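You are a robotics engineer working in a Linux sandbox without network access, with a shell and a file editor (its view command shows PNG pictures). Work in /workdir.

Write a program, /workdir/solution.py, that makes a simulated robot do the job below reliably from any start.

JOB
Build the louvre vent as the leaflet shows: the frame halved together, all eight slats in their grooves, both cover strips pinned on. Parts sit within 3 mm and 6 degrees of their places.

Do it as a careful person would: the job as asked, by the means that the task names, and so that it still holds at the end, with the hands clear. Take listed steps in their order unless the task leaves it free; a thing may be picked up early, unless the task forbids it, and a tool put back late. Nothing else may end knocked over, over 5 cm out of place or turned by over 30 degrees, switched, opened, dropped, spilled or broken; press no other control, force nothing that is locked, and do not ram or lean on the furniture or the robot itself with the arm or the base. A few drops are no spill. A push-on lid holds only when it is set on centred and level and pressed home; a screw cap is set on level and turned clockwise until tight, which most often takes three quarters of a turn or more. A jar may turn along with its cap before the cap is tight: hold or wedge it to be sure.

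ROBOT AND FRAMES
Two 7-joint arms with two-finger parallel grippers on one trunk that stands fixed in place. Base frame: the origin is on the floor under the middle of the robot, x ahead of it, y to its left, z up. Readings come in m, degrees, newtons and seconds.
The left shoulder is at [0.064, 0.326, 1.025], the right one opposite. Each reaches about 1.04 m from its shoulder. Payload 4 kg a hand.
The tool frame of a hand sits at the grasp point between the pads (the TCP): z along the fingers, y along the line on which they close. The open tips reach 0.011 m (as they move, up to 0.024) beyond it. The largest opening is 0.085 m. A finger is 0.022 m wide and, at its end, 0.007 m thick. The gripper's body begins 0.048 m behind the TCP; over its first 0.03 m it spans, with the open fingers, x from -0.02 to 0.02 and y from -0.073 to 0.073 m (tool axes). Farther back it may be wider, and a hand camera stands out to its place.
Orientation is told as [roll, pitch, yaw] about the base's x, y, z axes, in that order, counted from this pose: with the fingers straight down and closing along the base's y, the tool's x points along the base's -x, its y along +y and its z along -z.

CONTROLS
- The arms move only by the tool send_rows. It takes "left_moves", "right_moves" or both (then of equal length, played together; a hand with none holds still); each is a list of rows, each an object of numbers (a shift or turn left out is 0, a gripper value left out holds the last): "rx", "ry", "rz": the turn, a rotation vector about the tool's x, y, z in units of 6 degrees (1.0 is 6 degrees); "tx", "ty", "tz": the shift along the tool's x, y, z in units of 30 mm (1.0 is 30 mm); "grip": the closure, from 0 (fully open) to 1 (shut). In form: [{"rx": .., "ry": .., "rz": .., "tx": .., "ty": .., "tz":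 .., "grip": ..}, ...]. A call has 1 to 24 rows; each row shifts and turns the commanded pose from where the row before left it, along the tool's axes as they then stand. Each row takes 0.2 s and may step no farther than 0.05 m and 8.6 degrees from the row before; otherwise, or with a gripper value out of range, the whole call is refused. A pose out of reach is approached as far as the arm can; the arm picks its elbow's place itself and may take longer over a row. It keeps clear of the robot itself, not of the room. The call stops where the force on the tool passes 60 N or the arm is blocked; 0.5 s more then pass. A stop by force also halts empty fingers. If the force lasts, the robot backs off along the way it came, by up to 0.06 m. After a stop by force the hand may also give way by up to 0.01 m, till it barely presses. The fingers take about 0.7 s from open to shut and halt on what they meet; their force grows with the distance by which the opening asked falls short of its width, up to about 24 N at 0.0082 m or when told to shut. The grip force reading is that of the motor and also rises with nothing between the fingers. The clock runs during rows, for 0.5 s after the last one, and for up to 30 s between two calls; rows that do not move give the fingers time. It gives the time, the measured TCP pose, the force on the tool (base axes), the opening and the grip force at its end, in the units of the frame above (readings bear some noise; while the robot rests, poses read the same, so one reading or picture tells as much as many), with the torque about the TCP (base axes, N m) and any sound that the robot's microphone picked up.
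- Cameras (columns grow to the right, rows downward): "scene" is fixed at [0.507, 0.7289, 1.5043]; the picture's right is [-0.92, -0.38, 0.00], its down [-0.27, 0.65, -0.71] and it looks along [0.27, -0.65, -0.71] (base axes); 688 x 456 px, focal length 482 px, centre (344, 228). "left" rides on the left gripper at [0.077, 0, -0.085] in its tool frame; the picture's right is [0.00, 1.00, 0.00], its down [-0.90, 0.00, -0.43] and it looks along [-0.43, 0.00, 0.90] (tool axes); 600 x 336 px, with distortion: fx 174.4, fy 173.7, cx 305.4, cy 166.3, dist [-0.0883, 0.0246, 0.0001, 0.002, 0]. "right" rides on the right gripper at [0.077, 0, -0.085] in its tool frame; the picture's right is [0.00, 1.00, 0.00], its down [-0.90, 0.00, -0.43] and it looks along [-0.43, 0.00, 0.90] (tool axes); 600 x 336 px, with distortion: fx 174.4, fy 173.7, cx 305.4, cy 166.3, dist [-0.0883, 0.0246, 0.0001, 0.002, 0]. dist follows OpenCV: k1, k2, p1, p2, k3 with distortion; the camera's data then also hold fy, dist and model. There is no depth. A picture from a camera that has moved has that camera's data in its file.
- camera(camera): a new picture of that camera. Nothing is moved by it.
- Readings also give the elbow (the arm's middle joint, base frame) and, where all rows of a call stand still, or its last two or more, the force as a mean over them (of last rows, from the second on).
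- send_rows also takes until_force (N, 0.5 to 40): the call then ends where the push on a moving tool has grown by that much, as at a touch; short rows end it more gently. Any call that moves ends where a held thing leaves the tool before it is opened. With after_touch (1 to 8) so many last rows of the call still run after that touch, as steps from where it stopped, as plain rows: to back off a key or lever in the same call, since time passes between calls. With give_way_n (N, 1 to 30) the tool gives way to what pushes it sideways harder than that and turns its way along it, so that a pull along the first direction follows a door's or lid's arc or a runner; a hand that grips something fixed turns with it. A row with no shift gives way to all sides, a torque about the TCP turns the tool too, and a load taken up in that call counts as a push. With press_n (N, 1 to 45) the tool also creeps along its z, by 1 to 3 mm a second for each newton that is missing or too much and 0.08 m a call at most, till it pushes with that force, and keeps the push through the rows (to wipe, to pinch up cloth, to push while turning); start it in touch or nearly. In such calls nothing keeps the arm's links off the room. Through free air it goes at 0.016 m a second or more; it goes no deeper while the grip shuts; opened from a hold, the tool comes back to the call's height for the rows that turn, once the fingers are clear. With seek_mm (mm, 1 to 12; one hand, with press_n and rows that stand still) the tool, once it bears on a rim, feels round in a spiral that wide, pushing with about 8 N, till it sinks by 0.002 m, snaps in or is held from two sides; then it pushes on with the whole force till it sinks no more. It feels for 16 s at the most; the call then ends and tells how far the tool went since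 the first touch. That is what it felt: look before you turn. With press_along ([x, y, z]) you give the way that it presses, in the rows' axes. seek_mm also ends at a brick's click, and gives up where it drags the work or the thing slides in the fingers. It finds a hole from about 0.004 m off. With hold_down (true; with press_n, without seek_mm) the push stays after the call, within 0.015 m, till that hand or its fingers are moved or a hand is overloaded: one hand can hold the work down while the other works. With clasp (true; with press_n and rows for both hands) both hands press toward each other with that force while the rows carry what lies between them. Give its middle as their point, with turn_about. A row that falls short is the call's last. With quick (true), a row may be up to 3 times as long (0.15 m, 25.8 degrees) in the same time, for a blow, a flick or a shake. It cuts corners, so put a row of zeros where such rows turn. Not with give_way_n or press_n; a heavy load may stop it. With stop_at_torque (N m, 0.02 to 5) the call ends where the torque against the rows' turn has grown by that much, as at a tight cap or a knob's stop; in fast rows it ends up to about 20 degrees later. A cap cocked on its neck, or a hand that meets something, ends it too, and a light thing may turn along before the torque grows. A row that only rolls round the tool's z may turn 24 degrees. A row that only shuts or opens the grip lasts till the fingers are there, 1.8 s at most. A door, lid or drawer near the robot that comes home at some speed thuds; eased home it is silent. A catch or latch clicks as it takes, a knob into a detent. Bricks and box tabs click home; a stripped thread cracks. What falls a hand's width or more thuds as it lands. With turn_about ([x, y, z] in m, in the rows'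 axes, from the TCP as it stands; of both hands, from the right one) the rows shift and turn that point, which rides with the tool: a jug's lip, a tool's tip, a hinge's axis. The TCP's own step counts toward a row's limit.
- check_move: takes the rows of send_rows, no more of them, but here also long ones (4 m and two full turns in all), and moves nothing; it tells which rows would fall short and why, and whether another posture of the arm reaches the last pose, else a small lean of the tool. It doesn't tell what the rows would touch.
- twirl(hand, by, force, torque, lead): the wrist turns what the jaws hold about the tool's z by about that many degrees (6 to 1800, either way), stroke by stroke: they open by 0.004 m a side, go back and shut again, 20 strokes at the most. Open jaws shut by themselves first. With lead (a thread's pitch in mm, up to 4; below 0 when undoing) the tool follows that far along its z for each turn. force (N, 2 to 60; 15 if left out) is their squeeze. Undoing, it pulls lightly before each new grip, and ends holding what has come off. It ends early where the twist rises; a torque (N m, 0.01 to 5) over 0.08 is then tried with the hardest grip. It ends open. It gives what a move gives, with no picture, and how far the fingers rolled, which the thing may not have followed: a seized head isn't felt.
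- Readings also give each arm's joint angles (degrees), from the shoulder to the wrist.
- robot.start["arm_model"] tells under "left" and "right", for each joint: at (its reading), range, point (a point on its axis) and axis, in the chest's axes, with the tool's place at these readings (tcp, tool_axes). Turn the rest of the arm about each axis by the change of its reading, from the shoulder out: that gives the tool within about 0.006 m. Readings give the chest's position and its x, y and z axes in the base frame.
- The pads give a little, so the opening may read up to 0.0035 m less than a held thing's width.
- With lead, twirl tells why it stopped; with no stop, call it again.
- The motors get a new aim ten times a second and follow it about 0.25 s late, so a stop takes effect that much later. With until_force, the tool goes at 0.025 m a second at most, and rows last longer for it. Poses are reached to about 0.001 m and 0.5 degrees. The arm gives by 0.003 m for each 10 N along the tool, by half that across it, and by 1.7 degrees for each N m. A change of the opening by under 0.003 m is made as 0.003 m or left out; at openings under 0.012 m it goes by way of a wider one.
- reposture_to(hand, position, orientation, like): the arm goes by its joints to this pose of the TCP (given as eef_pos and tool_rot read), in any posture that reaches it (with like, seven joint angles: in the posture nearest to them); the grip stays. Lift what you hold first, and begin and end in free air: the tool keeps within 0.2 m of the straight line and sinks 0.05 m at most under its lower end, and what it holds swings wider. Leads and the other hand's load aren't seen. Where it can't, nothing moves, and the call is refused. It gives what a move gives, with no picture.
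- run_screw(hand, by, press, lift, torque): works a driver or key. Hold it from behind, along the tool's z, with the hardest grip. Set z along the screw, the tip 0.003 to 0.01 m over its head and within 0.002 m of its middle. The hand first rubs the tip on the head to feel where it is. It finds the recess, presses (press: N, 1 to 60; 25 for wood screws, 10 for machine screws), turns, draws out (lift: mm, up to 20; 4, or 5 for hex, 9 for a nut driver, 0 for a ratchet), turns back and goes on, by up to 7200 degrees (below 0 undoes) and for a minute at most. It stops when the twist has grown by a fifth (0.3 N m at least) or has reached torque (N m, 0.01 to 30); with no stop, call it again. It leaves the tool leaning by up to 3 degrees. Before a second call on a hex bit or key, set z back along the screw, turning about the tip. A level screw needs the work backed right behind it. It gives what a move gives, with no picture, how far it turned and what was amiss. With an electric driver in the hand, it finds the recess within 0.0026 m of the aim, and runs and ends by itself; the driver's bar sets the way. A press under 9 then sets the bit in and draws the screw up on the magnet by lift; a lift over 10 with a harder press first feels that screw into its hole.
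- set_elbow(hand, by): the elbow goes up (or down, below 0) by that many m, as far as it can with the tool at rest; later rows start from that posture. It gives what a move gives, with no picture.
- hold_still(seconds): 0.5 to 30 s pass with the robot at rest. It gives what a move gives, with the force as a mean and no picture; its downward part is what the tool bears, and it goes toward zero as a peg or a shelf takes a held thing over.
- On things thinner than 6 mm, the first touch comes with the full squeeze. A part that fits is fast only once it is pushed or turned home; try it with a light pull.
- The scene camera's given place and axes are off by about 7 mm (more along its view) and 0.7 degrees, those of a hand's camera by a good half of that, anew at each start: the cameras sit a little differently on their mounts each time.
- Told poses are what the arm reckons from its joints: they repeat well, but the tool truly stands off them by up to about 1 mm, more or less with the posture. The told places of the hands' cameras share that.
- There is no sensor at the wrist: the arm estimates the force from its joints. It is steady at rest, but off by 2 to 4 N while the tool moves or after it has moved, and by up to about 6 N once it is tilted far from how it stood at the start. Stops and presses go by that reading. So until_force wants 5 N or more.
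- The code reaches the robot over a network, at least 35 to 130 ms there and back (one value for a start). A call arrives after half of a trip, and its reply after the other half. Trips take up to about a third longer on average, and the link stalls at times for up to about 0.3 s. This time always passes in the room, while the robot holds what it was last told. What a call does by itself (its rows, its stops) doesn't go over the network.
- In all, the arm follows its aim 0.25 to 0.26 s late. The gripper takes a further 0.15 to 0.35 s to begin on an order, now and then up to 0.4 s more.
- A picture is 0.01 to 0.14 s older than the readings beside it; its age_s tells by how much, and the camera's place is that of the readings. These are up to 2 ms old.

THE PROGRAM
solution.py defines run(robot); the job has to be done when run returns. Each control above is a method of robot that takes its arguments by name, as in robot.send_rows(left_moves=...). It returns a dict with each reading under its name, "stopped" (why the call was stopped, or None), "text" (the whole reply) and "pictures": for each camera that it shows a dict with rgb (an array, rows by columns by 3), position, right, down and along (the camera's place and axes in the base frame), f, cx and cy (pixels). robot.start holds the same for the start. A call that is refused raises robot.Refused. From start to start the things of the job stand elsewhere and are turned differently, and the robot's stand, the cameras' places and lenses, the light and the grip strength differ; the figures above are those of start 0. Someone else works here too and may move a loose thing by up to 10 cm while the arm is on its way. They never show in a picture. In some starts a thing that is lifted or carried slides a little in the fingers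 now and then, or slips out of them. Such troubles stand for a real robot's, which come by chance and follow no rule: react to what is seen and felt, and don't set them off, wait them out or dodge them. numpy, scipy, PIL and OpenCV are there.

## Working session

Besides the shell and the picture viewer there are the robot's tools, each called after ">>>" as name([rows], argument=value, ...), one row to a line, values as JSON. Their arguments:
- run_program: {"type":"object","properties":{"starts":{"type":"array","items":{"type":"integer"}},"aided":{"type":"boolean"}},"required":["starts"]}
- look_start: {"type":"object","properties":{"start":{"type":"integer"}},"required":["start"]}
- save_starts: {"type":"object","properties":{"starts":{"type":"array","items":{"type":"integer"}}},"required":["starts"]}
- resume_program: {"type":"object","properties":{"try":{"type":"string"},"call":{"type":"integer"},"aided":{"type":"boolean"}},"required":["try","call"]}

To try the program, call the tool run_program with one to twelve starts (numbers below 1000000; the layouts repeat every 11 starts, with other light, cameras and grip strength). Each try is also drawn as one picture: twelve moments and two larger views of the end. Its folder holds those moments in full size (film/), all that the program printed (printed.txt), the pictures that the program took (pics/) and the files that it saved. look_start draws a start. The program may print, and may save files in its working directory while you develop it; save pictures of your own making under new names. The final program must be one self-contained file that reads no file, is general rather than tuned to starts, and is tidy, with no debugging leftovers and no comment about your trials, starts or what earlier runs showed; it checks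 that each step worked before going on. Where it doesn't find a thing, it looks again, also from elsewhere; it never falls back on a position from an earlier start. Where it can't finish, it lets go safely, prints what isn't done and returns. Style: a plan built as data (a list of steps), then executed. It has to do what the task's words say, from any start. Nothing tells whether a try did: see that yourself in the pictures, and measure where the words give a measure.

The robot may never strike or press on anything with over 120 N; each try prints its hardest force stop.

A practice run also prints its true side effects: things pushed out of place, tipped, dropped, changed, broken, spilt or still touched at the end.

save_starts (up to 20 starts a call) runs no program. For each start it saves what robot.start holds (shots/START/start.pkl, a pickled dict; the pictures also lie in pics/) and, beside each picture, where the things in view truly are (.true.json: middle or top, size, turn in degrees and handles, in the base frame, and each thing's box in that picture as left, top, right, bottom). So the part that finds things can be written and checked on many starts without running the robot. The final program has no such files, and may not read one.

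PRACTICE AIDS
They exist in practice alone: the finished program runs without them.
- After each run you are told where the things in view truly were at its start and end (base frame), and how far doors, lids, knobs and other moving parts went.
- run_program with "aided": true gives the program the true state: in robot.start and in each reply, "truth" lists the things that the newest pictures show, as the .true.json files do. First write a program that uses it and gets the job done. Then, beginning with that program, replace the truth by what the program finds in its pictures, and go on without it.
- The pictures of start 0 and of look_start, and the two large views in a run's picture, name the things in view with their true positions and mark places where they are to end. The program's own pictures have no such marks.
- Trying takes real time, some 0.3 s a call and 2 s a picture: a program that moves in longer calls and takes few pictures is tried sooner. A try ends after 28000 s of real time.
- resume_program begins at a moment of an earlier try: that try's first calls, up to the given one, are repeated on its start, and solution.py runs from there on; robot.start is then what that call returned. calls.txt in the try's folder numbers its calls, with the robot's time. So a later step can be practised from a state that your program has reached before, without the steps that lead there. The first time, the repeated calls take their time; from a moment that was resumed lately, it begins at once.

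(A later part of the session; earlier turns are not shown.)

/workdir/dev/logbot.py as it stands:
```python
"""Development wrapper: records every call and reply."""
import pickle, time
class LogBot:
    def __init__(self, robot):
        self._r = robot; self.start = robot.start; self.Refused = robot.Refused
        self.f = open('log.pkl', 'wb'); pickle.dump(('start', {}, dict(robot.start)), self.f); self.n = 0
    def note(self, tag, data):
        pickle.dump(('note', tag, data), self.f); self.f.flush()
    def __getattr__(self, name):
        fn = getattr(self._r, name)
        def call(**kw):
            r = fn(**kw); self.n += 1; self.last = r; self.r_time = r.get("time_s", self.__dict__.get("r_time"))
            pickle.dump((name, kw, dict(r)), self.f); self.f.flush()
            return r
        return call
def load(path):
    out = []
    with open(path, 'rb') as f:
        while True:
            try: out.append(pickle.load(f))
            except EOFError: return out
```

```bash
cd /workdir; cat src/g_handling.py; 
```

```text
# ---------------------------------------------------------------- taking parts and putting them down

Leg = namedtuple('Leg', 'pose hold rest')  # a held part goes to pose; there the other hand takes it at hold, or it rests
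PIN_LET_GO = HEIGHT - 6.5                  # the height of a pin's tip when the fingers let it drop home


class Handling(Bench):
    def pick(self, hand, part, hold=None, opening=None, roll=np.eye(4)):
        """Takes a part that stands upright, by its usual grasp unless another is given."""
        if hold is None:
            hold, opening = USUAL[part.shape]
        tool = lambda rise: part.pose @ roll @ shift(z=rise) @ hold
        sighted = part.base if part.shape is PIN else part
        self.travel(hand, tool(55), opening)
        self.look(hand, {sighted: STANDING}, [sighted])
        self.done.discard(part.name)
        hand.move(tool(30))
        stopped = hand.move(tool(0), until_force=10, contact=True) or hand.short_of(tool(0), -UP) > 2.5
        off = untwist(hold @ inv(hand.pose) @ hand.warp @ part.pose @ roll)
        if not stopped:
            hand.fingers(0)
        if stopped or abs(hand.width - part.shape.size[:2].min() + 1) > 3:
            self.back_out(hand, opening, tool(55), part)
        hand.take(part, inv(hold) @ twist(off * slack(inv(hold))))

    def back_out(self, hand, opening, goal, part):
        hand.fingers(opening)
        hand.move(goal, pace=15)
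        self.mislay(part)
        raise Trouble(f'the {part.name} was not caught')

    def note_grip(self, hand, tally):
        """After a look: takes on where the load was seen. Returns how far its nearer corners have slid in the fingers."""
        corners = hand.load_points
        nearer = np.argsort(norm(corners - (77, 0, -85), axis=1))[:4]
        grip = inv(hand.pose) @ hand.load.pose
        slid = norm(carry(grip, hand.load.shape.corners) - corners, axis=1)[nearer].max()
        found, shown = tally[hand.load].sum(0)
        seen = found > 0.4 * shown
        if seen and hand.load.shape is not SLAT:
            hand.grip = grip
        hand.load.pose = hand.pose @ hand.grip
        return slid if seen else np.inf

    # ------------------------------------------------------------ parts that lie anyhow

    def rests(self, part):
        """Places where a held part can be stood up to be taken anew; for a pin, its hole at every heading."""
        if part.shape is PIN:
            strip, _, y = self.pin_joint(part)
            outward = heading(self.near.pose) / 2 + np.copysign(20, y)
            return [shift(*carry(strip.pose, (0, y, PIN_LET_GO - HEIGHT))) @ turn('z', max(outward, -24) + yaw)
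                    for yaw in sorted(range(-180, 180, 15), key=abs)]
        if part.shape is SLAT:
            places = [end.pose @ shift(z=HEIGHT) for end in self.ends]
        elif part.shape is END:
            places = [self.homes[part], self.span(0) @ turn('z', -90)]
        elif part.shape is STRIP:
            places = [self.homes[part], self.strip_side(part).pose @ shift(z=HEIGHT)]
        else:
            places = [self.site @ shift(JOINT_X if part is self.far else -JOINT_X), self.homes[part]]
        return [place for place in places
                if gaps(carry(shift(z=5) @ place, part.shape.skin[:, :3]), self.known(part), self.table).min() > 4]

    def pin_joint(self, pin):
        """The strip and the end that a pin goes through, and the Y of that joint."""
        row, column = divmod(self.pins.index(pin), 2)
        return self.strips[row], self.ends[1 - column], JOINT_Y * (2 * column - 1)

    def strip_side(self, strip):
        return (self.far, self.near)[self.strips.index(strip)]

    def routes(self, hand, part, hold, width, rests, swaps):
        """Ways to take a part that is held so to a rest, passing it from hand to hand that often."""
        if not swaps:
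            for rest, flip in itertools.product(rests, part.shape.flips):
                tool = rest @ flip @ hold
                if tilt(tool) > 80 and hand.reaches(tool) and self.room(shift(z=2) @ tool, width + 10, self.known(part)) > 1.5:
                    yield [Leg(rest @ flip, None, rest)]
            return
        taker, middle = self.other(hand), shift(*self.site[:2, 3], self.ceiling() + 45)
        facing = middle @ turn('x', 45 * hand.side)
        for roll, yaw in itertools.product(range(45, 360, 90), (0, 180)):
            pose = middle @ turn('x', roll) @ turn('z', yaw) @ inv(part.shape.axes)
            giving, (length, across, deep) = pose @ hold, 2 * carry(inv(facing) @ pose, part.shape.corners).max(0)
            if not hand.reaches(giving) or max(giving[2, 2], hand.side * giving[1, 2]) > -0.2:
                continue
            held_at = carry(inv(middle) @ giving, 24 * UP)[0]
            for x in sorted(held_at + np.array([-48, 48]), key=abs):
                taking = facing @ shift(x, 0, deep / 2 - min(14, 0.45 * deep)) @ stance(0, 22) @ shift(z=-24)
                apart = KDTree(carry(giving, gripper_points(round(width) + 20))).query(carry(taking, gripper_points(50)))[0].min()
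                if abs(x) < length / 2 - 14 and taker.reaches(taking) and apart > 8:
                    for onward in self.routes(taker, part, inv(pose) @ taking, across, rests, swaps - 1):
                        yield [Leg(pose, inv(pose) @ taking, None)] + onward

    def all_routes(self, hand, part, hold, width, rests):
        """The routes with the fewest passes first."""
        return itertools.chain.from_iterable(self.routes(hand, part, hold, width, rests, swaps)
                                             for swaps in range(1 if part.shape is PIN else 3))

    def choose_route(self, hand, part, hold, width, rests, first=()):
        """The first route that the arm can follow after going through the poses in first."""
        for route in itertools.islice(self.all_routes(hand, part, hold, width, rests), 4):
            load = carry(inv(hold), part.shape.corners)
            if hand.can_follow([*first, *self.way(hand, [hand.at, *first][-1], route[0].pose @ hold, load)]):
                return route
        return None

    def choose_pinch(self, part):
        """The hand and the pinch that take the part most surely as it lies, and can bring it to a rest."""
        pinches = list(pin_pinches(part.pose) if part.shape is PIN else bar_pinches(part.shape, part.pose))
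        options = [(pinch.merit + 3 * np.cos(np.radians(180 - tilt(part.pose @ pinch.approach))) + self.rng.normal(0, 0.15),
                    hand, pinch) for pinch in pinches for hand in self.hands if hand.reaches(part.pose @ pinch.approach)]
        known, rests, plenty = self.known(), self.rests(part), 4.0
        ranked, best, unroutable = [], -np.inf, 0
        for merit, hand, pinch in sorted(options, key=lambda option: -option[0]):
            if merit + plenty < best - 1 or len(ranked) > 60 or unroutable > 400:
                break
            tool = part.pose @ pinch.approach
            deepest = tool @ shift(z=finger_reach(pinch.width) - finger_reach(pinch.opening))
            if self.room(deepest, pinch.opening, known) < 0.5:
                continue
            room = min(plenty, *(self.room(tool @ shift(z=-back), pinch.opening, known) for back in (3, 20)))
            if room > 0.5 and merit + room > best - 1:
                route = next(self.all_routes(hand, part, pinch.hold, pinch.width, rests), None)
                unroutable += not route
                if route:
                    ranked.append((merit + room - 1.5 * (len(route) - 1), hand, pinch))
                    best = max(best, ranked[-1][0])
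        for _, hand, pinch in sorted(ranked, key=lambda option: -option[0])[:12]:
            tool = part.pose @ pinch.approach
            if self.choose_route(hand, part, pinch.hold, pinch.width, rests, self.way(hand, hand.at, tool)):
                return hand, pinch
        raise Trouble(f'the {part.name} lies where the fingers cannot take it')

    def take_anyhow(self, part):
        """Takes and lifts a part however it lies. Returns the hand that holds it."""
        hand, pinch = self.choose_pinch(part)
        tool, hand.warp = part.pose @ pinch.approach, np.eye(4)
        self.travel(hand, tool @ shift(z=-45), pinch.opening)
        hand.move(tool @ shift(z=-16), pace=15)
        short = hand.feel(tool)
        if short:
            hand.move(tool @ shift(z=-short - 0.7), contact=True)
        if short < 2.5:
            hand.fingers(0)
        if short >= 2.5 or not 0.65 * pinch.width < hand.width < pinch.width + 5:
            self.back_out(hand, pinch.opening, tool @ shift(z=-45), part)
        hand.take(part, inv(pinch.hold))
        length = (part.pose @ part.shape.axes)[:3, 0]
        out = UP if part.shape is PIN else np.cross(length, np.cross(length, tool[:3, 2]))
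        if hand.move(shift(*30 * out / norm(out)) @ hand.at, pace=6, until_force=15):
            hand.release(10)
            self.back_out(hand, pinch.opening, tool @ shift(z=-45), part)
        return hand

    def put_aside(self, hand):
        """Stands the hand's load on a rest, from where it can be taken the usual way."""
        part = hand.load
        route = part.shape is not PIN and self.choose_route(hand, part, inv(hand.grip), hand.width, self.rests(part))
        for leg in route or ():
            if leg.hold is not None:
                hand = self.pass_over(hand, leg)
        if route:
            self.travel(hand, shift(z=9) @ leg.pose @ inv(hand.grip))
        self.set_down(hand)
        if route:
            part.pose, part.upset = leg.rest, False
        else:
            self.mislay(part)

    def set_down(self, hand):
        """Lowers the load until it bears on something, lets go and draws back."""
        goal = shift(z=self.table - 6 - carry(hand.load_at, hand.load.shape.corners)[:, 2].min()) @ hand.at
        hand.move(shift(z=hand.feel(goal) - 0.5) @ goal, contact=True)
        hand.release(12)
        hand.move(hand.at @ shift(z=-45), pace=15)

    def pass_over(self, giver, leg):
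        taker, part, tool = self.other(giver), giver.load, leg.pose @ leg.hold
        across = np.ptp(carry(inv(leg.hold), part.shape.corners)[:, 1])
        self.travel(giver, leg.pose @ inv(giver.grip))
        self.travel(taker, tool @ shift(z=-80), across + 28)
        if not taker.move(tool, pace=15, until_force=10):
            taker.fingers(0)
        caught = across - 4 < taker.width < across + 12
        if caught:
            giver.release(20)
            taker.take(part, inv(leg.hold))
        else:
            taker.fingers(across + 28)
        leaver = giver if caught else taker
        leaver.move(leaver.at @ shift(z=-80), pace=20)
        self.park(leaver)
        if not caught:
            raise Trouble(f'the {part.name} could not be passed to the other hand')
        return taker

    def make_ready(self, part):
        if part.upset:
            self.put_aside(self.take_anyhow(part))
            if part.astray:
                raise Trouble(f'the {part.name} could not be stood up')

    def tidy_up(self, coming=None):
        """Deals with what a mishap left behind. Only a pin stays in the hand, if its own step is coming."""
        for part in [self.frame, *self.parts]:
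            if part.astray:
                self.locate(part)
        for hand in self.hands:
            if hand.load and not (hand.load.shape is PIN and hand.load.name == coming):
                self.put_aside(hand)
```

```bash
cd /workdir; cat src/h_job.py; cat dev/hooks.py; cat dev/full.py dev/res.py dev/sub.py dev/q.py; cat lg
```

```text
# ---------------------------------------------------------------- the steps of the leaflet

SLID = 2.5  # mm that a part may slide in the fingers before it is taken anew
SLAT_HOPS = (0, -2, 2, -4, 4)  # offsets along its length at which a slat tries its grooves
# Offsets at which a pin tries the strip's hole and the end's. Its camera tells the tip's place worst along X.
STRIP_HOPS = [(x, y) for y in (0, 1.6, -1.6) for x in (0, 2, -2, 4, -4, 6, -6)[:3 if y else 7]]
END_HOPS = [(0, 0), *(1.7 * compass(6)[:, :2]), *(3 * compass(8)[:, :2])]


class Job(Handling):
    def measure_frame(self, loose=(), needed=()):
        """Looks at all that has been built from above."""
        stations = [self.span(y) @ shift(z=130) @ stance(-90, -20) for y in (-150, 0)]
        bars = self.frame_freedom(loosely=True)
        shown = [part for part in bars if part is not self.frame and not self.covered(part)]
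        tally = self.look(self.right, {**bars, **dict(loose)}, [*shown, *needed], stations)
        self.frame.pose = self.span(0)
        return tally

    def covered(self, side):
        return any(strip.base is self.frame and self.strip_side(strip) is side for strip in self.strips)

    def look_at_frame(self, hand, loose=(), needed=()):
        """Looks from where the hand is, which shows the frame's place but not how it is racked."""
        bars = {part: free if part.shape.colour is YELLOW else STILL for part, free in self.frame_freedom().items()}
        return self.look(hand, {**bars, self.frame: STANDING, **dict(loose)}, [self.frame, *needed])

    def press(self, hand, spot, above, force, yaw=0, lean=20):
        """Presses with the shut fingers along the spot's Z. Returns how far over the spot they are stopped."""
        tool = lambda z: fingertip(spot @ shift(z=z), yaw, lean)
        hand.move(tool(above + 8), opening=0)
        hand.fingers(0)
        hand.move(tool(-3), pace=4, until_force=force, contact=True)
        height = hand.short_of(tool(0), -spot[:3, 2])
        hand.move(tool(above + 8))
        return height

    # ------------------------------------------------------------ the sides

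    def move_side(self, side, goal, *beside):
        """Takes a side to the pose that goal() gives: sliding it if that is close, else just clear of the table."""
        hand = self.right
        self.make_ready(side)
        for y, angle in [(-20, 0), (-50, 0)] + [(-60, angle) for angle in range(4, 29, 2)]:
            hold = grasp(side.shape, 0, y, 24 - angle / 4, -90, -24)
            roll = shift(-10) @ turn('y', -angle) @ shift(10)
            if hand.stretch(side.pose @ roll @ shift(z=55) @ hold) < REACH - 5:
                break
        start, base = side.pose, side.base
        self.pick(hand, side, hold, 40 + angle, roll)
        lift = 0 if norm((goal() - start)[:3, 3]) < 12 and not angle else 6
        things = [part for part in self.known() if not (base and part.base is base)]
        if any(clearance(side.shape, blend(start, goal(), share), thing) < 5 for share in np.linspace(0.1, 1, 7) for thing in things):
            self.travel(hand, shift(z=6) @ goal() @ inv(hand.grip))
        else:
            hand.bring(shift(z=lift) @ hand.load_at, pace=10, contact=not lift)
            hand.bring(shift(z=lift) @ goal(), pace=20, contact=not lift)
        self.note_grip(hand, self.look(hand, dict.fromkeys(beside, STANDING), beside))
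        hand.bring(shift(z=lift / 2) @ goal(), pace=10, contact=not lift)
        hand.bring(shift(z=-0.7) @ goal(), pace=3, contact=True)
        hand.release(20)
        side.pose, side.base = self.level(side.pose), base
        hand.move(shift(z=50) @ hand.at)
        self.look(hand, dict.fromkeys([side, *beside], STANDING), [side, *beside])

    def lay_far_side(self):
        goal = self.site @ shift(JOINT_X)
        if min(clearance(FAR_SIDE, blend(self.far.pose, goal, share), self.near) for share in (0, 0.5, 1)) < 45:
            self.move_side(self.near, lambda: self.site @ shift(-JOINT_X))
        self.move_side(self.far, lambda: goal)
        self.done.discard(self.near.name)
        if norm((self.far.pose - goal)[:3, 3]) > 6:
            raise Trouble('the far side does not stand at the site')

    def lay_near_side(self):
        self.move_side(self.near, lambda: self.far.pose @ shift(-2 * JOINT_X), self.far)
        self.frame.pose = self.span(0)
        self.near.base = self.far.base = self.frame

    def side_errors(self, y):
        """By how much the far side stands too far off at a joint, and too far to the left."""
        middle = blend(self.near.pose, self.far.pose, 0.5)
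        gap = carry(self.far.pose, (0, y, 0)) - carry(self.near.pose, (0, y, 0))
        return gap @ middle[:3, :2] - (2 * JOINT_X, 0)

    # ------------------------------------------------------------ the ends

    def fit_end(self, index):
        """The joints have no lead-in, so the end is tilted into the sides' notches and then slid until it drops."""
        hand, end, y = self.right, self.ends[index], (JOINT_Y, -JOINT_Y)[index]
        self.make_ready(end)
        self.measure_frame()
        if (abs(self.side_errors(y)) > (1.3, 2.5)).any():
            self.done.discard(self.near.name)
            raise Trouble('the sides do not stand square to each other')
        self.pick(hand, end)
        joint = lambda: shift(*self.span(y)[:3, 3]) @ turn('z', heading(blend(self.near.pose, self.far.pose, 0.5)))
        tilted = lambda angle, across, z: joint() @ shift(-3, across - 10, z) @ turn('x', angle) @ shift(y=10)
        self.travel(hand, joint() @ shift(z=52) @ inv(hand.grip))
        if self.note_grip(hand, self.look_at_frame(hand)) > SLID:
            raise Trouble(f'the {end.name} has slid in the fingers')
        hand.bring(tilted(15, 3, 48), pace=10)
        hand.bring(tilted(15, 3, 41.4), pace=3)
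        entered = hand.ease(tilted(15, -1, 41.4), tilted(10, -2, 41.4), tilted(5, -3, 41.4), tilted(0, -4, 41),
                            tilted(0, -4, 36), tilted(0, 0.3, 30), tilted(0, 0, 25))
        if not entered or self.note_grip(hand, self.look(hand, {}, [])) > 2 * SLID:
            hand.move(shift(z=40) @ hand.at, pace=8)
            raise Trouble(f'the {end.name} does not go into its notches')
        hand.release(10)
        end.pose = tilted(0, 0, HEIGHT / 2)
        hand.move(shift(z=30) @ hand.at)
        tip = lambda x, z: fingertip(joint() @ shift(x - 104, 0, z), 0, 28, lowest=False)
        hand.move(tip(-8, 90), opening=0)
        hand.move(tip(-8, 57))
        hand.move(tip(2, 41), pace=1, until_force=10, contact=True)
        hand.move(tip(-8, 45), tip(-8, 90))
        if abs(self.press(hand, joint() @ shift(-10, 0, HEIGHT), 23, 12, lean=28)) > 2:
            self.mislay(end)
            raise Trouble(f'the {end.name} has not dropped home')
        end.pose, end.base = joint(), self.frame

    def square_frame(self):
        """The joints' play lets the frame rack, so the side that lags is pushed up by its butt."""
        hand = self.right
        for _ in range(4):
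            self.measure_frame()
            skew = self.side_errors(0)[1]
            if abs(skew) < 1.4:
                return
            side = self.near if skew > 0 else self.far
            tip = lambda y: fingertip(side.pose @ shift(0, y - 164, 32), -90, -24, lowest=False)
            self.travel(hand, tip(-7), 0)
            hand.move(tip(abs(skew) + 1), pace=1, until_force=10, contact=True)
            hand.move(tip(-7))
            side.pose = side.pose @ shift(y=abs(skew))
        raise Trouble('the frame does not come square')

    # ------------------------------------------------------------ the slats

    def seat(self, slat):
        return self.span(SLAT_ROW[-1 - self.slats.index(slat)], 7) @ SEAT

    def seated(self, slat, tally):
        """After a look: whether the slat was seen, and standing proud at neither end."""
        proud = carry(inv(self.seat(slat)) @ slat.pose, [(-70, 0, 42), (70, 0, 42)])[:, 2] - 42
        slat.pose = self.seat(slat)
        return confirmed(tally[slat]) and -5 < proud.min() and proud.max() < 2.2

    def in_grooves(self, slat):
        """Whether a slat was found in its own grooves."""
        middle = carry(inv(self.seat(slat)) @ slat.pose, (0, 0, 21))
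        normal = self.seat(slat)[:3, 1] @ slat.pose[:3, 1]
        return abs(normal) > 0.97 and (abs(middle - (0, 0, 24)) < (4, 3, 6)).all()

    def slide_in(self, hand, slat):
        """Lays the held slat against the lower lips of its grooves and slides it down them."""
        self.travel(hand, self.seat(slat) @ shift(0, 1.5, 56) @ inv(hand.grip))
        if self.note_grip(hand, self.look_at_frame(hand)) > SLID:
            raise Trouble(f'the {slat.name} has slid in the fingers')
        for hop in SLAT_HOPS:
            seat = lambda across, short: self.seat(slat) @ shift(hop, across, short)
            hand.bring(seat(1.5, 51), pace=10)
            if (hand.ease(seat(1.5, 45), seat(-1, 45), seat(-0.8, 38))
                    and hand.ease(seat(-0.3, 24 if slat is self.slats[-1] else 12))):
                hand.release(5)
                hand.move(seat(0, 45) @ inv(hand.grip), pace=15)
                return
            hand.bring(seat(0, 56), pace=6)
        raise Trouble(f'the {slat.name} does not go into its grooves')

    def fit_slat(self, index):
        hand, slat = self.left, self.slats[index]
        if not self.in_grooves(slat):
            self.make_ready(slat)
            self.pick(hand, slat)
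            self.slide_in(hand, slat)
        slat.pose, slat.base, slat.upset = self.seat(slat), self.frame, False
        for pressed in (False, True):
            if pressed:
                self.travel(hand, fingertip(self.seat(slat) @ shift(z=72), 0, 20))
                self.press(hand, self.seat(slat) @ shift(z=42), 22, 10)
            station = self.level(slat.pose, 115) @ shift(y=55) @ stance(90, -20)
            if self.seated(slat, self.look(hand, {**self.frame_freedom(), slat: GROOVED}, [self.frame], [station])):
                return
        self.mislay(slat)
        raise Trouble(f'the {slat.name} does not lie home in its grooves')

    def check_slats(self):
        tally = self.measure_frame(dict.fromkeys(self.slats, GROOVED))
        shifted = {slat.name for slat in self.slats if not self.seated(slat, tally)}
        if shifted:
            self.done -= shifted
            raise Trouble('not all slats lie home')

    # ------------------------------------------------------------ the cover strips and their pins

    def fit_strip(self, index):
        hand, strip = self.right, self.strips[index]
        place = lambda z: self.strip_side(strip).pose @ shift(z=HEIGHT + z)
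        self.make_ready(strip)
        self.pick(hand, strip)
        self.travel(hand, place(12) @ inv(hand.grip))
        if self.note_grip(hand, self.look_at_frame(hand)) == np.inf:
            raise Trouble(f'the {strip.name} has slid in the fingers')
        hand.bring(place(3), pace=10)
        hand.bring(place(-0.7), pace=3, contact=True)
        hand.release(14)
        strip.pose, strip.base = self.level(strip.pose, HEIGHT), self.frame
        hand.move(shift(z=50) @ hand.at)
        self.look_at_frame(hand, {strip: STANDING}, [strip])
        holes = [(0, -JOINT_Y, 0), (0, JOINT_Y, 0)]
        if abs(carry(inv(place(0)) @ strip.pose, holes) - holes).max() > 1.6:
            raise Trouble(f'the holes of the {strip.name} are not over those of the frame')

    def sink(self, hand, mouth, hops, above, depth):
        """Lowers the held pin into a hole, lifting it and trying beside wherever it bears. Returns the offset that did."""
        for hop in hops:
            tool = lambda z: mouth @ shift(*hop, z) @ inv(hand.grip)
            hand.move(tool(above), pace=10, contact=True)
            if hand.feel(tool(-depth)) < 2.2:
                return shift(*hop)
            hand.move(tool(above), contact=True)
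        hand.move(shift(z=25) @ hand.at, pace=10)
        raise Trouble(f'the {hand.load.name} does not find its hole')

    def fit_pin(self, index):
        pin = self.pins[index]
        strip, end, y = self.pin_joint(pin)
        if pin.upset and not self.holder(pin):
            self.take_anyhow(pin)
        elif not self.holder(pin):
            self.pick(self.left, pin)
        hand = self.holder(pin)
        route = self.choose_route(hand, pin, inv(hand.grip), hand.width, self.rests(pin))
        if not route:
            self.put_aside(hand)
            raise Trouble(f'the {pin.name} cannot be brought to its hole')
        over = lambda point: shift(*point) @ turn('z', heading(route[0].pose))
        self.travel(hand, over(carry(strip.pose, (0, y, 34))) @ inv(hand.grip))
        self.look_at_frame(hand, needed=[strip])
        mouth = lambda z: over(carry(strip.pose, (0, y, 12 + z)))
        hand.bring(mouth(6), pace=10)
        short, hop = hand.feel(mouth(-8) @ inv(hand.grip)), np.eye(4)
        if short > 2.2:
            hand.grip = hand.grip @ shift(z=8 - short)
            hand.bring(mouth(9), pace=10)
            self.note_grip(hand, self.look_at_frame(hand))
            hop = self.sink(hand, mouth(0), STRIP_HOPS, 3, 6)
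        joint = carry(end.pose, (np.copysign(JOINT_X, 0.5 - self.strips.index(strip)), 0, HEIGHT))
        self.sink(hand, over(joint) @ hop, END_HOPS, 3, HEIGHT - PIN_LET_GO)
        hand.release(10)
        pin.pose, pin.base, pin.upset = shift(*joint - 14 * UP), self.frame, False
        hand.move(shift(z=30) @ hand.at, pace=15)
        head, yaw = pin.pose @ shift(z=38), heading(self.rests(pin)[0])
        self.travel(self.left, fingertip(head @ shift(z=24), yaw, 20), 0)
        if not any(abs(self.press(self.left, head, 16, force, yaw)) < 1.7 for force in (10, 25)):
            self.mislay(pin)
            raise Trouble(f'the {pin.name} is not home')

    def withdraw(self):
        for hand in self.hands:
            self.park(hand)

    def let_go(self):
        """Puts down whatever is held and takes the hands away."""
        for hand in self.hands:
            for action in (self.put_aside, self.set_down, self.park):
                if hand.load or action == self.park:
                    try:
                        action(hand)
                    except (Trouble, hand.robot.Refused) as trouble:
                        print(f'While letting go: {trouble}')


# ---------------------------------------------------------------- the plan

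TRIES = 8
PLAN = [('survey', Job.survey),
        ('far side', Job.lay_far_side),
        ('near side', Job.lay_near_side),
        *[(f'end {i + 1}', Job.fit_end, i) for i in range(2)],
        ('squaring the frame', Job.square_frame),
        *[(f'slat {i + 1}', Job.fit_slat, i) for i in range(8)],
        ('checking the slats', Job.check_slats),
        ('squaring the louvre', Job.square_frame),
        *[(f'cover strip {i + 1}', Job.fit_strip, i) for i in range(2)],
        *[(f'pin {i + 1}', Job.fit_pin, i) for i in range(4)],
        ('last check', Job.square_frame),
        ('withdrawing', Job.withdraw)]


def execute(job, plan, mishaps):
    """Always runs the first step that is not done; a step that fails, or is undone by a later one, comes again."""
    tries = dict.fromkeys((name for name, *_ in plan), 0)
    while pending := [step for step in plan if step[0] not in job.done]:
        name, action, *arguments = pending[0]
        tries[name] += 1
        if tries[name] > TRIES:
            job.let_go()
            print('Not done:', ', '.join(name for name, *_ in pending))
            return
        try:
            job.tidy_up(name)
            action(job, *arguments)
            job.done.add(name)
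        except mishaps as trouble:
            print(f'{name}: {trouble}')
    print('The louvre vent is built.')


def run(robot):
    execute(Job(robot), PLAN, (Trouble, robot.Refused))


# ================================================================ development hooks
import sys, pickle, os, time, traceback, builtins
sys.path.insert(0,'/workdir/dev')
from logbot import LogBot
np.set_printoptions(precision=2,suppress=True,linewidth=200)
BOT=[None];JOB=[None];QUIET=[False]
SHAPES=dict(FAR_SIDE=FAR_SIDE,NEAR_SIDE=NEAR_SIDE,END=END,STRIP=STRIP,SLAT=SLAT,PIN=PIN,BLOCK=BLOCK,RACK=RACK,FRAME=FRAME)
def N():return BOT[0].n if BOT[0] else 0
def log(*a):
    if QUIET[0]:return
    with open('dev.txt','a') as f:builtins.print(f'[{N()}]',*a,file=f)
def print(*a):
    builtins.print(f'[{N()}]',*a);log('PRINT',*a)
def bright(view,scale=1.5):
    im=(255*(view.lens['rgb']/255.)**.75).astype(np.uint8)[...,::-1];return cv2.resize(im,None,fx=scale,fy=scale,interpolation=cv2.INTER_CUBIC)
def dot(im,u,c,scale,r=9):cv2.circle(im,tuple(((u+.5)*scale*8-4).astype(int)),r,c,-1,cv2.LINE_AA,3)
def draw(view,parts,loose,scale=1.5,reach=2):
    im=bright(view,scale)
    c,_=cv2.findContours(cv2.resize(view.free,None,fx=scale,fy=scale,interpolation=0),cv2.RETR_LIST,cv2.CHAIN_APPROX_NONE);cv2.drawContours(im,c,-1,(255,128,0),1)
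    for p in [p for p in loose if len(shown_edges(view,p))]:
        m=Match(view,p,parts,reach)
        if not len(m.edges):continue
        e,P,_=m.misfit()
        for u,w,ee in zip(view.project(P),m.weight,e):dot(im,u,(0,255,0) if w>.3 and abs(ee)<1 else (0,0,255),scale)
    return im[::-1,::-1].copy()
def overlay(v,shape,pose):
    im=bright(v,1);r=shape.skin;r=r[np.cross(r[:,3:6],r[:,6:9]).any(1)]
    for u in v.project(carry(inv(v.camera)@v.warp@pose,r[:,:3])):dot(im,u,(255,0,0),1,3 if shape is PIN else 8)
    return im[::-1,::-1]
KEY={FAR_SIDE:'far',NEAR_SIDE:'near',END:'vent end',STRIP:'strip',SLAT:'slat',PIN:'pin'}
def true_error(shape,pose,T=None):
    T=T or (getattr(BOT[0],'last',{}) or {}).get('truth') or []
    c=(pose@shape.axes)[:3,3];E=[(np.array(t['centre'])*1000-c,t) for t in T if KEY.get(shape,'?') in t['name']]
    if not E:return ''
    e,t=min(E,key=lambda e:norm(e[0]));return f"TRUE {(e@pose[:3,:3]).round(1)}"+(f" BIG at {t['centre']} yaw {t['yaw']} tilt {t.get('tilt')}" if norm(e)>2.5 else '')
_fit=fit
def fit(views,loose,parts,*a,**k):
    before={p:p.pose for p in loose};tally=_fit(views,loose,parts,*a,**k)
    if QUIET[0]:return tally
    if len(views)<3:cv2.imwrite(f'fit{N():04d}.jpg',np.vstack([draw(v,parts,loose) for v in views]))
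    v=views[-1];log('fit',v.hand.name,len(views),'warp',untwist(inv(v.camera)@v.warp@v.camera),a[:1])
    if len(views)>2:return tally
    for p in loose:
        held=p is v.hand.load
        log('      ',p.name,'HELD' if held else '',untwist(inv(before[p])@p.pose),tally[p].astype(int).tolist(),'' if confirmed(tally[p]) or p.shape is FRAME else 'missed',true_error(p.shape,inv(v.warp)@p.pose if held else p.pose))
    return tally
_search=search
def search(views,shape,known,table,spots,rng,upright=False):
    t=time.time();pose,share=_search(views,shape,known,table,spots,rng,upright)
    if QUIET[0]:return pose,share
    T=[t for v in views for t in getattr(v,'truth',None) or []]
    log('SEARCH',len(views),len(spots),'share %.2f'%share,(pose@shape.axes)[:3,3],'tilt %.0f'%tilt(pose),'%.0fs'%(time.time()-t),true_error(shape,pose,T))
    ims=[overlay(v,shape,pose) for v in views[-6:]];ims+=[ims[0]*0]*(len(ims)%2)
    cv2.imwrite(f'search{N():04d}_{int(t)%1000}.jpg',np.vstack([np.hstack(ims[i:i+2]) for i in range(0,len(ims),2)]));return pose,share
def traced(cls,name,show=lambda r:r):
    f=getattr(cls,name)
    def g(self,*a,**k):
        t=time.time();r=f(self,*a,**k);log(name.upper(),show(r),*(['%.0fs'%(time.time()-t)] if time.time()-t>5 else []));return r
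    setattr(cls,name,g)
traced(Job,'note_grip',lambda r:'%.1f'%r);traced(Job,'press',lambda r:'%.1f'%r);traced(Job,'side_errors');traced(Job,'stands_ready');traced(Job,'sink',lambda r:r[:2,3])
traced(Hand,'ease');traced(Hand,'feel',lambda r:'%.1f'%r);traced(Hand,'can_follow');traced(Job,'seated')
traced(Job,'choose_pinch',lambda r:(r[0].name,round(r[1].merit,1),r[1].width,r[1].opening,untwist(r[1].approach@DOWN),untwist(r[1].hold@DOWN)))
traced(Job,'choose_route',lambda r:r and [l.pose[:3,3].round() for l in r])
_view=Hand.view
def _v(self):
    v=_view(self);v.truth=BOT[0].last.get('truth');return v
Hand.view=_v
_move=Hand.move
def _logged(self,*goals,**kw):
    s=_move(self,*goals,**kw)
    log('  move',self.name,self.pose[:3,3].round(1),'err',(self.pose-self.warp@goals[-1])[:3,3],'F',self.force,'w %.1f'%self.width,'st %d'%self.stretch(self.pose),s or '')
    return s
Hand.move=_logged
class Saver(pickle.Pickler):
    def persistent_id(s,o):
        if isinstance(o,Shape):return next(k for k,v in SHAPES.items() if v is o)
        if o is BOT[0]:return 'BOT'
        if isinstance(o,type) and o.__name__ in('Job','Hand','Part'):return o.__name__
class Loader(pickle.Unpickler):
    def persistent_load(s,k):return BOT[0] if k=='BOT' else globals()[k]
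def save(job,tag=''):
    with open(f'state{N():04d}.pkl','wb') as f:Saver(f).dump(job)
    log('====',tag)
def begin(robot,path=None):
    BOT[0]=LogBot(robot)
    if not path:JOB[0]=Job(BOT[0]);return JOB[0]
    JOB[0]=Loader(open(path,'rb')).load();BOT[0].n=int(path[-8:-4]);return JOB[0]
def saving(plan):
    def wrap(name,f):
        def g(job,*a):
            log('---- begin',name);f(job,*a);job.done.add(name);save(job,name)
        return g
    return [(name,wrap(name,f),*a) for name,f,*a in plan]
def verdict(job):
    """Compares the truth of the last pictures with the leaflet."""
    T={}
    for y in(-170,0):
        job.view_from(job.right,job.span(y)@shift(z=130)@stance(-90,-20))
        for t in BOT[0].last.get('truth') or []:T[t['name'],tuple(t['centre'])]=t
    T=list(T.values());job.park(job.right)
    if not T:return
    F=job.near.pose@shift(80);want=[(FAR_SIDE,F@shift(80)),(NEAR_SIDE,F@shift(-80))]+[(END,F@shift(y=y)) for y in(-140,140)]+[(SLAT,F@shift(y=y)@SEAT) for y in SLAT_ROW]+[(STRIP,F@shift(x,0,44)) for x in(-80,80)]+[(PIN,F@shift(x,y,30)) for x in(-80,80) for y in(-140,140)]
    out=[]
    for sh,p in want:
        c=(p@sh.axes)[:3,3];d=[norm(np.array(t['centre'])*1000-c) for t in T if KEY[sh] in t['name']];out.append('%.1f'%min(d) if d and min(d)<25 else '?')
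    print('VERDICT',' '.join(out))
def run_plan(robot,path=None,plan=PLAN,check=True):
    job=begin(robot,path)
    try:
        execute(job,saving(plan),(Trouble,robot.Refused))
        if check and 'withdrawing' in job.done:verdict(job)
    except Exception:print(traceback.format_exc()[-1500:])
    return job
def run(robot):run_plan(robot)
def run(robot):
    job=begin(robot,'/workdir/runs/027_start2/state0098.pkl')
    hand=job.right;hand.read(robot.start,anchor=True)
    v=hand.view();print([t for t in v.truth if 'end' in t['name']])
    cv2.imwrite('a.png',bright(v)[::-1,::-1])
def sub(f,a,b):
    f='/workdir/'+(f if '/' in f else __import__('glob').glob('/workdir/src/'+f+'*')[0][9:])
    s=open(f).read();assert s.count(a)==1,(f,s.count(a),a);open(f,'w').write(s.replace(a,b))
import sys;sys.path.insert(0,'/workdir')
import solution as S, numpy as np, pickle
from solution import *
def load(path):
    S.BOT[0]=None
    return S.Loader(open(path,'rb')).load()
#!/bin/bash
# lg RUN from to [all]
f=$(ls -d /workdir/runs/$1* | tail -1)/dev.txt
if [ "$4" = all ]; then pat='^$'; elif [ "$4" = fits ]; then pat='  move\|   frame'; else pat='  move\|   frame\|   end . \+\[\|far side \+\[\|near side \+\[\|^[^ ]* fit \|====\|SEATED True\|EASE True'; fi
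awk -F'[][]' -v a=$2 -v b=$3 '$2>=a && $2<=b' $f | grep -v "$pat" | cut -c1-${W:-160}
```

View /workdir/start0/pics/000_scene.png

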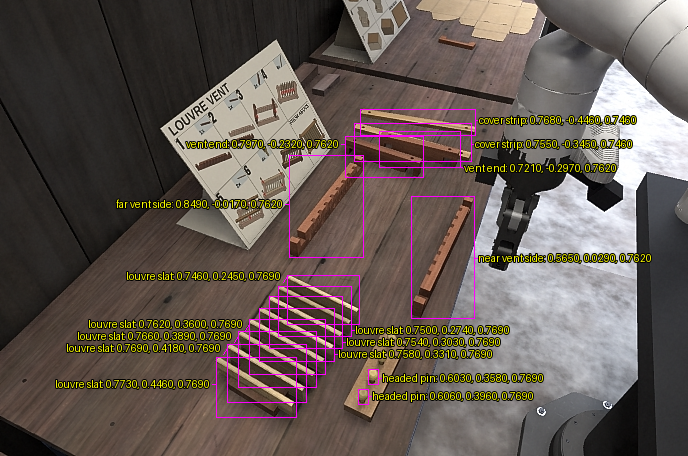

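```bash
cd /workdir; ls runs | tail -20; ls dev; nproc; ls runs/027_start2 | head -50; cat runs/027_start2/printed.txt | tail -30
```

```text
015_start5
015_start6
016_start0
017_start3
017_start4
017_start5
017_start6
018_start4
019_start4
020_start3
021_start3
022_start3
023_start3
024_start3
025_start3
026_start3
027_start2
027_start7
028_start2
rep
__pycache__
armerr.py
calls.py
data.py
exp1.py
exp2.py
exp3.py
exp4.py
exp5.py
exp6.py
exp7.py
exp8.py
exp9.py
exp_survey.py
finder.py
finder2.py
full.py
held.py
hooks.py
hooks_v1.py
kin.py
lay.py
lib.py
logbot.py
m1.py
m2.pkl
m2.py
meas.py
q.py
rack.py
replay.py
res.py
simple.py
sub.py
surv.pkl
t1.py
t10.py
t11.py
t12.py
t13.py
t2.py
t3.py
t4.py
t5.py
t6.py
t7.py
t8.py
t9.py
track.py
2
calls.txt
dev.txt
film
film.png
fit0032.jpg
fit0038.jpg
fit0043.jpg
fit0045.jpg
fit0051.jpg
fit0056.jpg
fit0060.jpg
fit0062.jpg
fit0067.jpg
fit0071.jpg
fit0085.jpg
fit0087.jpg
fit0093.jpg
fit0098.jpg
fit0102.jpg
fit0104.jpg
fit0109.jpg
fit0113.jpg
fit0161.jpg
fit0163.jpg
fit0168.jpg
fit0172.jpg
fit0186.jpg
fit0189.jpg
fit0194.jpg
fit0201.jpg
fit0203.jpg
fit0208.jpg
fit0215.jpg
fit0217.jpg
fit0222.jpg
fit0229.jpg
fit0231.jpg
fit0236.jpg
fit0243.jpg
fit0245.jpg
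fit0250.jpg
fit0257.jpg
fit0259.jpg
fit0264.jpg
fit0271.jpg
fit0273.jpg
fit0278.jpg
fit0291.jpg
fit0296.jpg
fit0308.jpg
[85] end 2: the sides do not stand square to each other
[123] end 2: the end 2 has not dropped home
[278] slat 7: the slat 7 has slid in the fingers
[296] slat 7: the slat 7 has slid in the fingers
[349] cover strip 1: the cover strip 1 slipped out of the fingers
[394] pin 1: the pin 1 cannot be brought to its hole
[434] pin 1: the pin 1 was not found
[475] pin 1: the pin 1 was not found
[517] pin 1: the pin 1 was not found
[559] pin 1: the pin 1 was not found
[600] pin 1: the pin 1 was not found
[640] pin 1: the pin 1 was not found
[680] pin 1: the pin 1 was not found
[682] Not done: pin 1, pin 2, pin 3, pin 4, last check, withdrawing
```

```bash
cd /workdir; cat dev/lay.py; cat dev/data.py | head -40; ls shots/0 shots/0/pics; cat shots/0/pics/000_scene.true.json | head -c 1500
```

```text
import pickle,numpy as np,cv2
out=[]
for i in range(12):
    p=pickle.load(open(f'/workdir/shots/{i}/start.pkl','rb'))['pictures']['scene']
    Y,X=np.meshgrid(np.arange(.55,-.55,-.002),np.arange(1.0,.45,-.002))
    P=np.stack([X,Y,X*0+.758],-1)-p['position'];z=P@p['along']
    im=cv2.remap(p['rgb'],(p['f']*(P@p['right'])/z+p['cx']).astype('f'),(p['f']*(P@p['down'])/z+p['cy']).astype('f'),cv2.INTER_CUBIC)[:,:,::-1].copy()
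    for x in np.arange(.5,1,.1):cv2.line(im,(0,int((1-x)*500)),(550,int((1-x)*500)),(0,160,0),1)
    for y in np.arange(-.5,.51,.1):cv2.line(im,(int((.55-y)*500),0),(int((.55-y)*500),275),(0,160,0) if abs(y)>.01 else (255,255,0),1)
    cv2.putText(im,str(i),(5,20),0,.7,(0,255,255),2);out.append(im)
cv2.imwrite('/workdir/v/a.png',np.vstack([np.hstack(out[i:i+3]) for i in range(0,12,3)]))
import sys,json,glob,re,pickle,numpy as np,cv2
sys.path.insert(0,'/workdir/dev')
from logbot import load
np.set_printoptions(precision=2,suppress=True,linewidth=220)
def truth(start):
    T={}
    for c in('scene','left','right'):
        for t in json.load(open(f'/workdir/shots/{start if start<20 else start%11}/pics/000_{c}.true.json'))['things']:
            T[(t['name'],tuple(t['centre']))]=t
    return list(T.values())
def shots(run):
    """(hand, picture, last reading) of each camera call"""
    L=load(run+'/log.pkl');last=L[0][2];out=[]
    for n,kw,r in L[1:]:
        if n=='note':continue
        if 'left_eef_pos' in r:last=r
        if n=='camera':out.append((kw['camera'],r['pictures'][kw['camera']],last))
    return L[0][2],out
SURV=sorted(glob.glob('/workdir/runs/00[67]_*'),key=lambda s:int(s.split('start')[1])%11)
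shots/0:
pics
start.pkl

shots/0/pics:
000_left.json
000_left.png
000_left.true.json
000_right.json
000_right.png
000_right.true.json
000_scene.json
000_scene.png
000_scene.true.json
{"time_s": 0.0, "things": [{"name": "far vent side", "centre": [0.849, -0.017, 0.762], "size": [0.328, 0.02, 0.044], "yaw": -93.0, "tilt": 0, "foot_top_z": [0.74, 0.784], "box": [289, 155, 363, 257]}, {"name": "near vent side", "centre": [0.565, 0.029, 0.762], "size": [0.328, 0.02, 0.044], "yaw": -94.0, "tilt": 0, "foot_top_z": [0.74, 0.784], "box": [411, 196, 474, 318]}, {"name": "vent end", "centre": [0.797, -0.232, 0.762], "size": [0.02, 0.208, 0.044], "yaw": -95.0, "tilt": 0, "foot_top_z": [0.74, 0.784], "box": [345, 136, 423, 177]}, {"name": "cover strip", "centre": [0.755, -0.345, 0.746], "size": [0.328, 0.026, 0.012], "yaw": -2.0, "tilt": 0, "foot_top_z": [0.74, 0.752], "box": [354, 123, 471, 161]}, {"name": "vent end", "centre": [0.721, -0.297, 0.762], "size": [0.02, 0.208, 0.044], "yaw": -90.0, "tilt": 0, "foot_top_z": [0.74, 0.784], "box": [379, 131, 460, 167]}, {"name": "cover strip", "centre": [0.768, -0.446, 0.746], "size": [0.328, 0.026, 0.012], "yaw": 6.0, "tilt": 0, "foot_top_z": [0.74, 0.752], "box": [360, 109, 475, 135]}, {"name": "louvre slat", "centre": [0.773, 0.446, 0.769], "size": [0.008, 0.152, 0.042], "yaw": -98.0, "tilt": 0, "foot_top_z": [0.748, 0.79], "box": [216, 357, 296, 417]}, {"name": "louvre slat", "centre": [0.769, 0.418, 0.769], "size": [0.008, 0.152, 0.042], "yaw": -98.0, "tilt": 0, "foot_top_z": [0.748, 0.79], "box": [227, 344, 306, 402]}, {"name": "louvre slat", "centre": [0.766, 0.389, 0.769], "size": [0.008, 0.152, 0.042], "yaw": -98.0
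```

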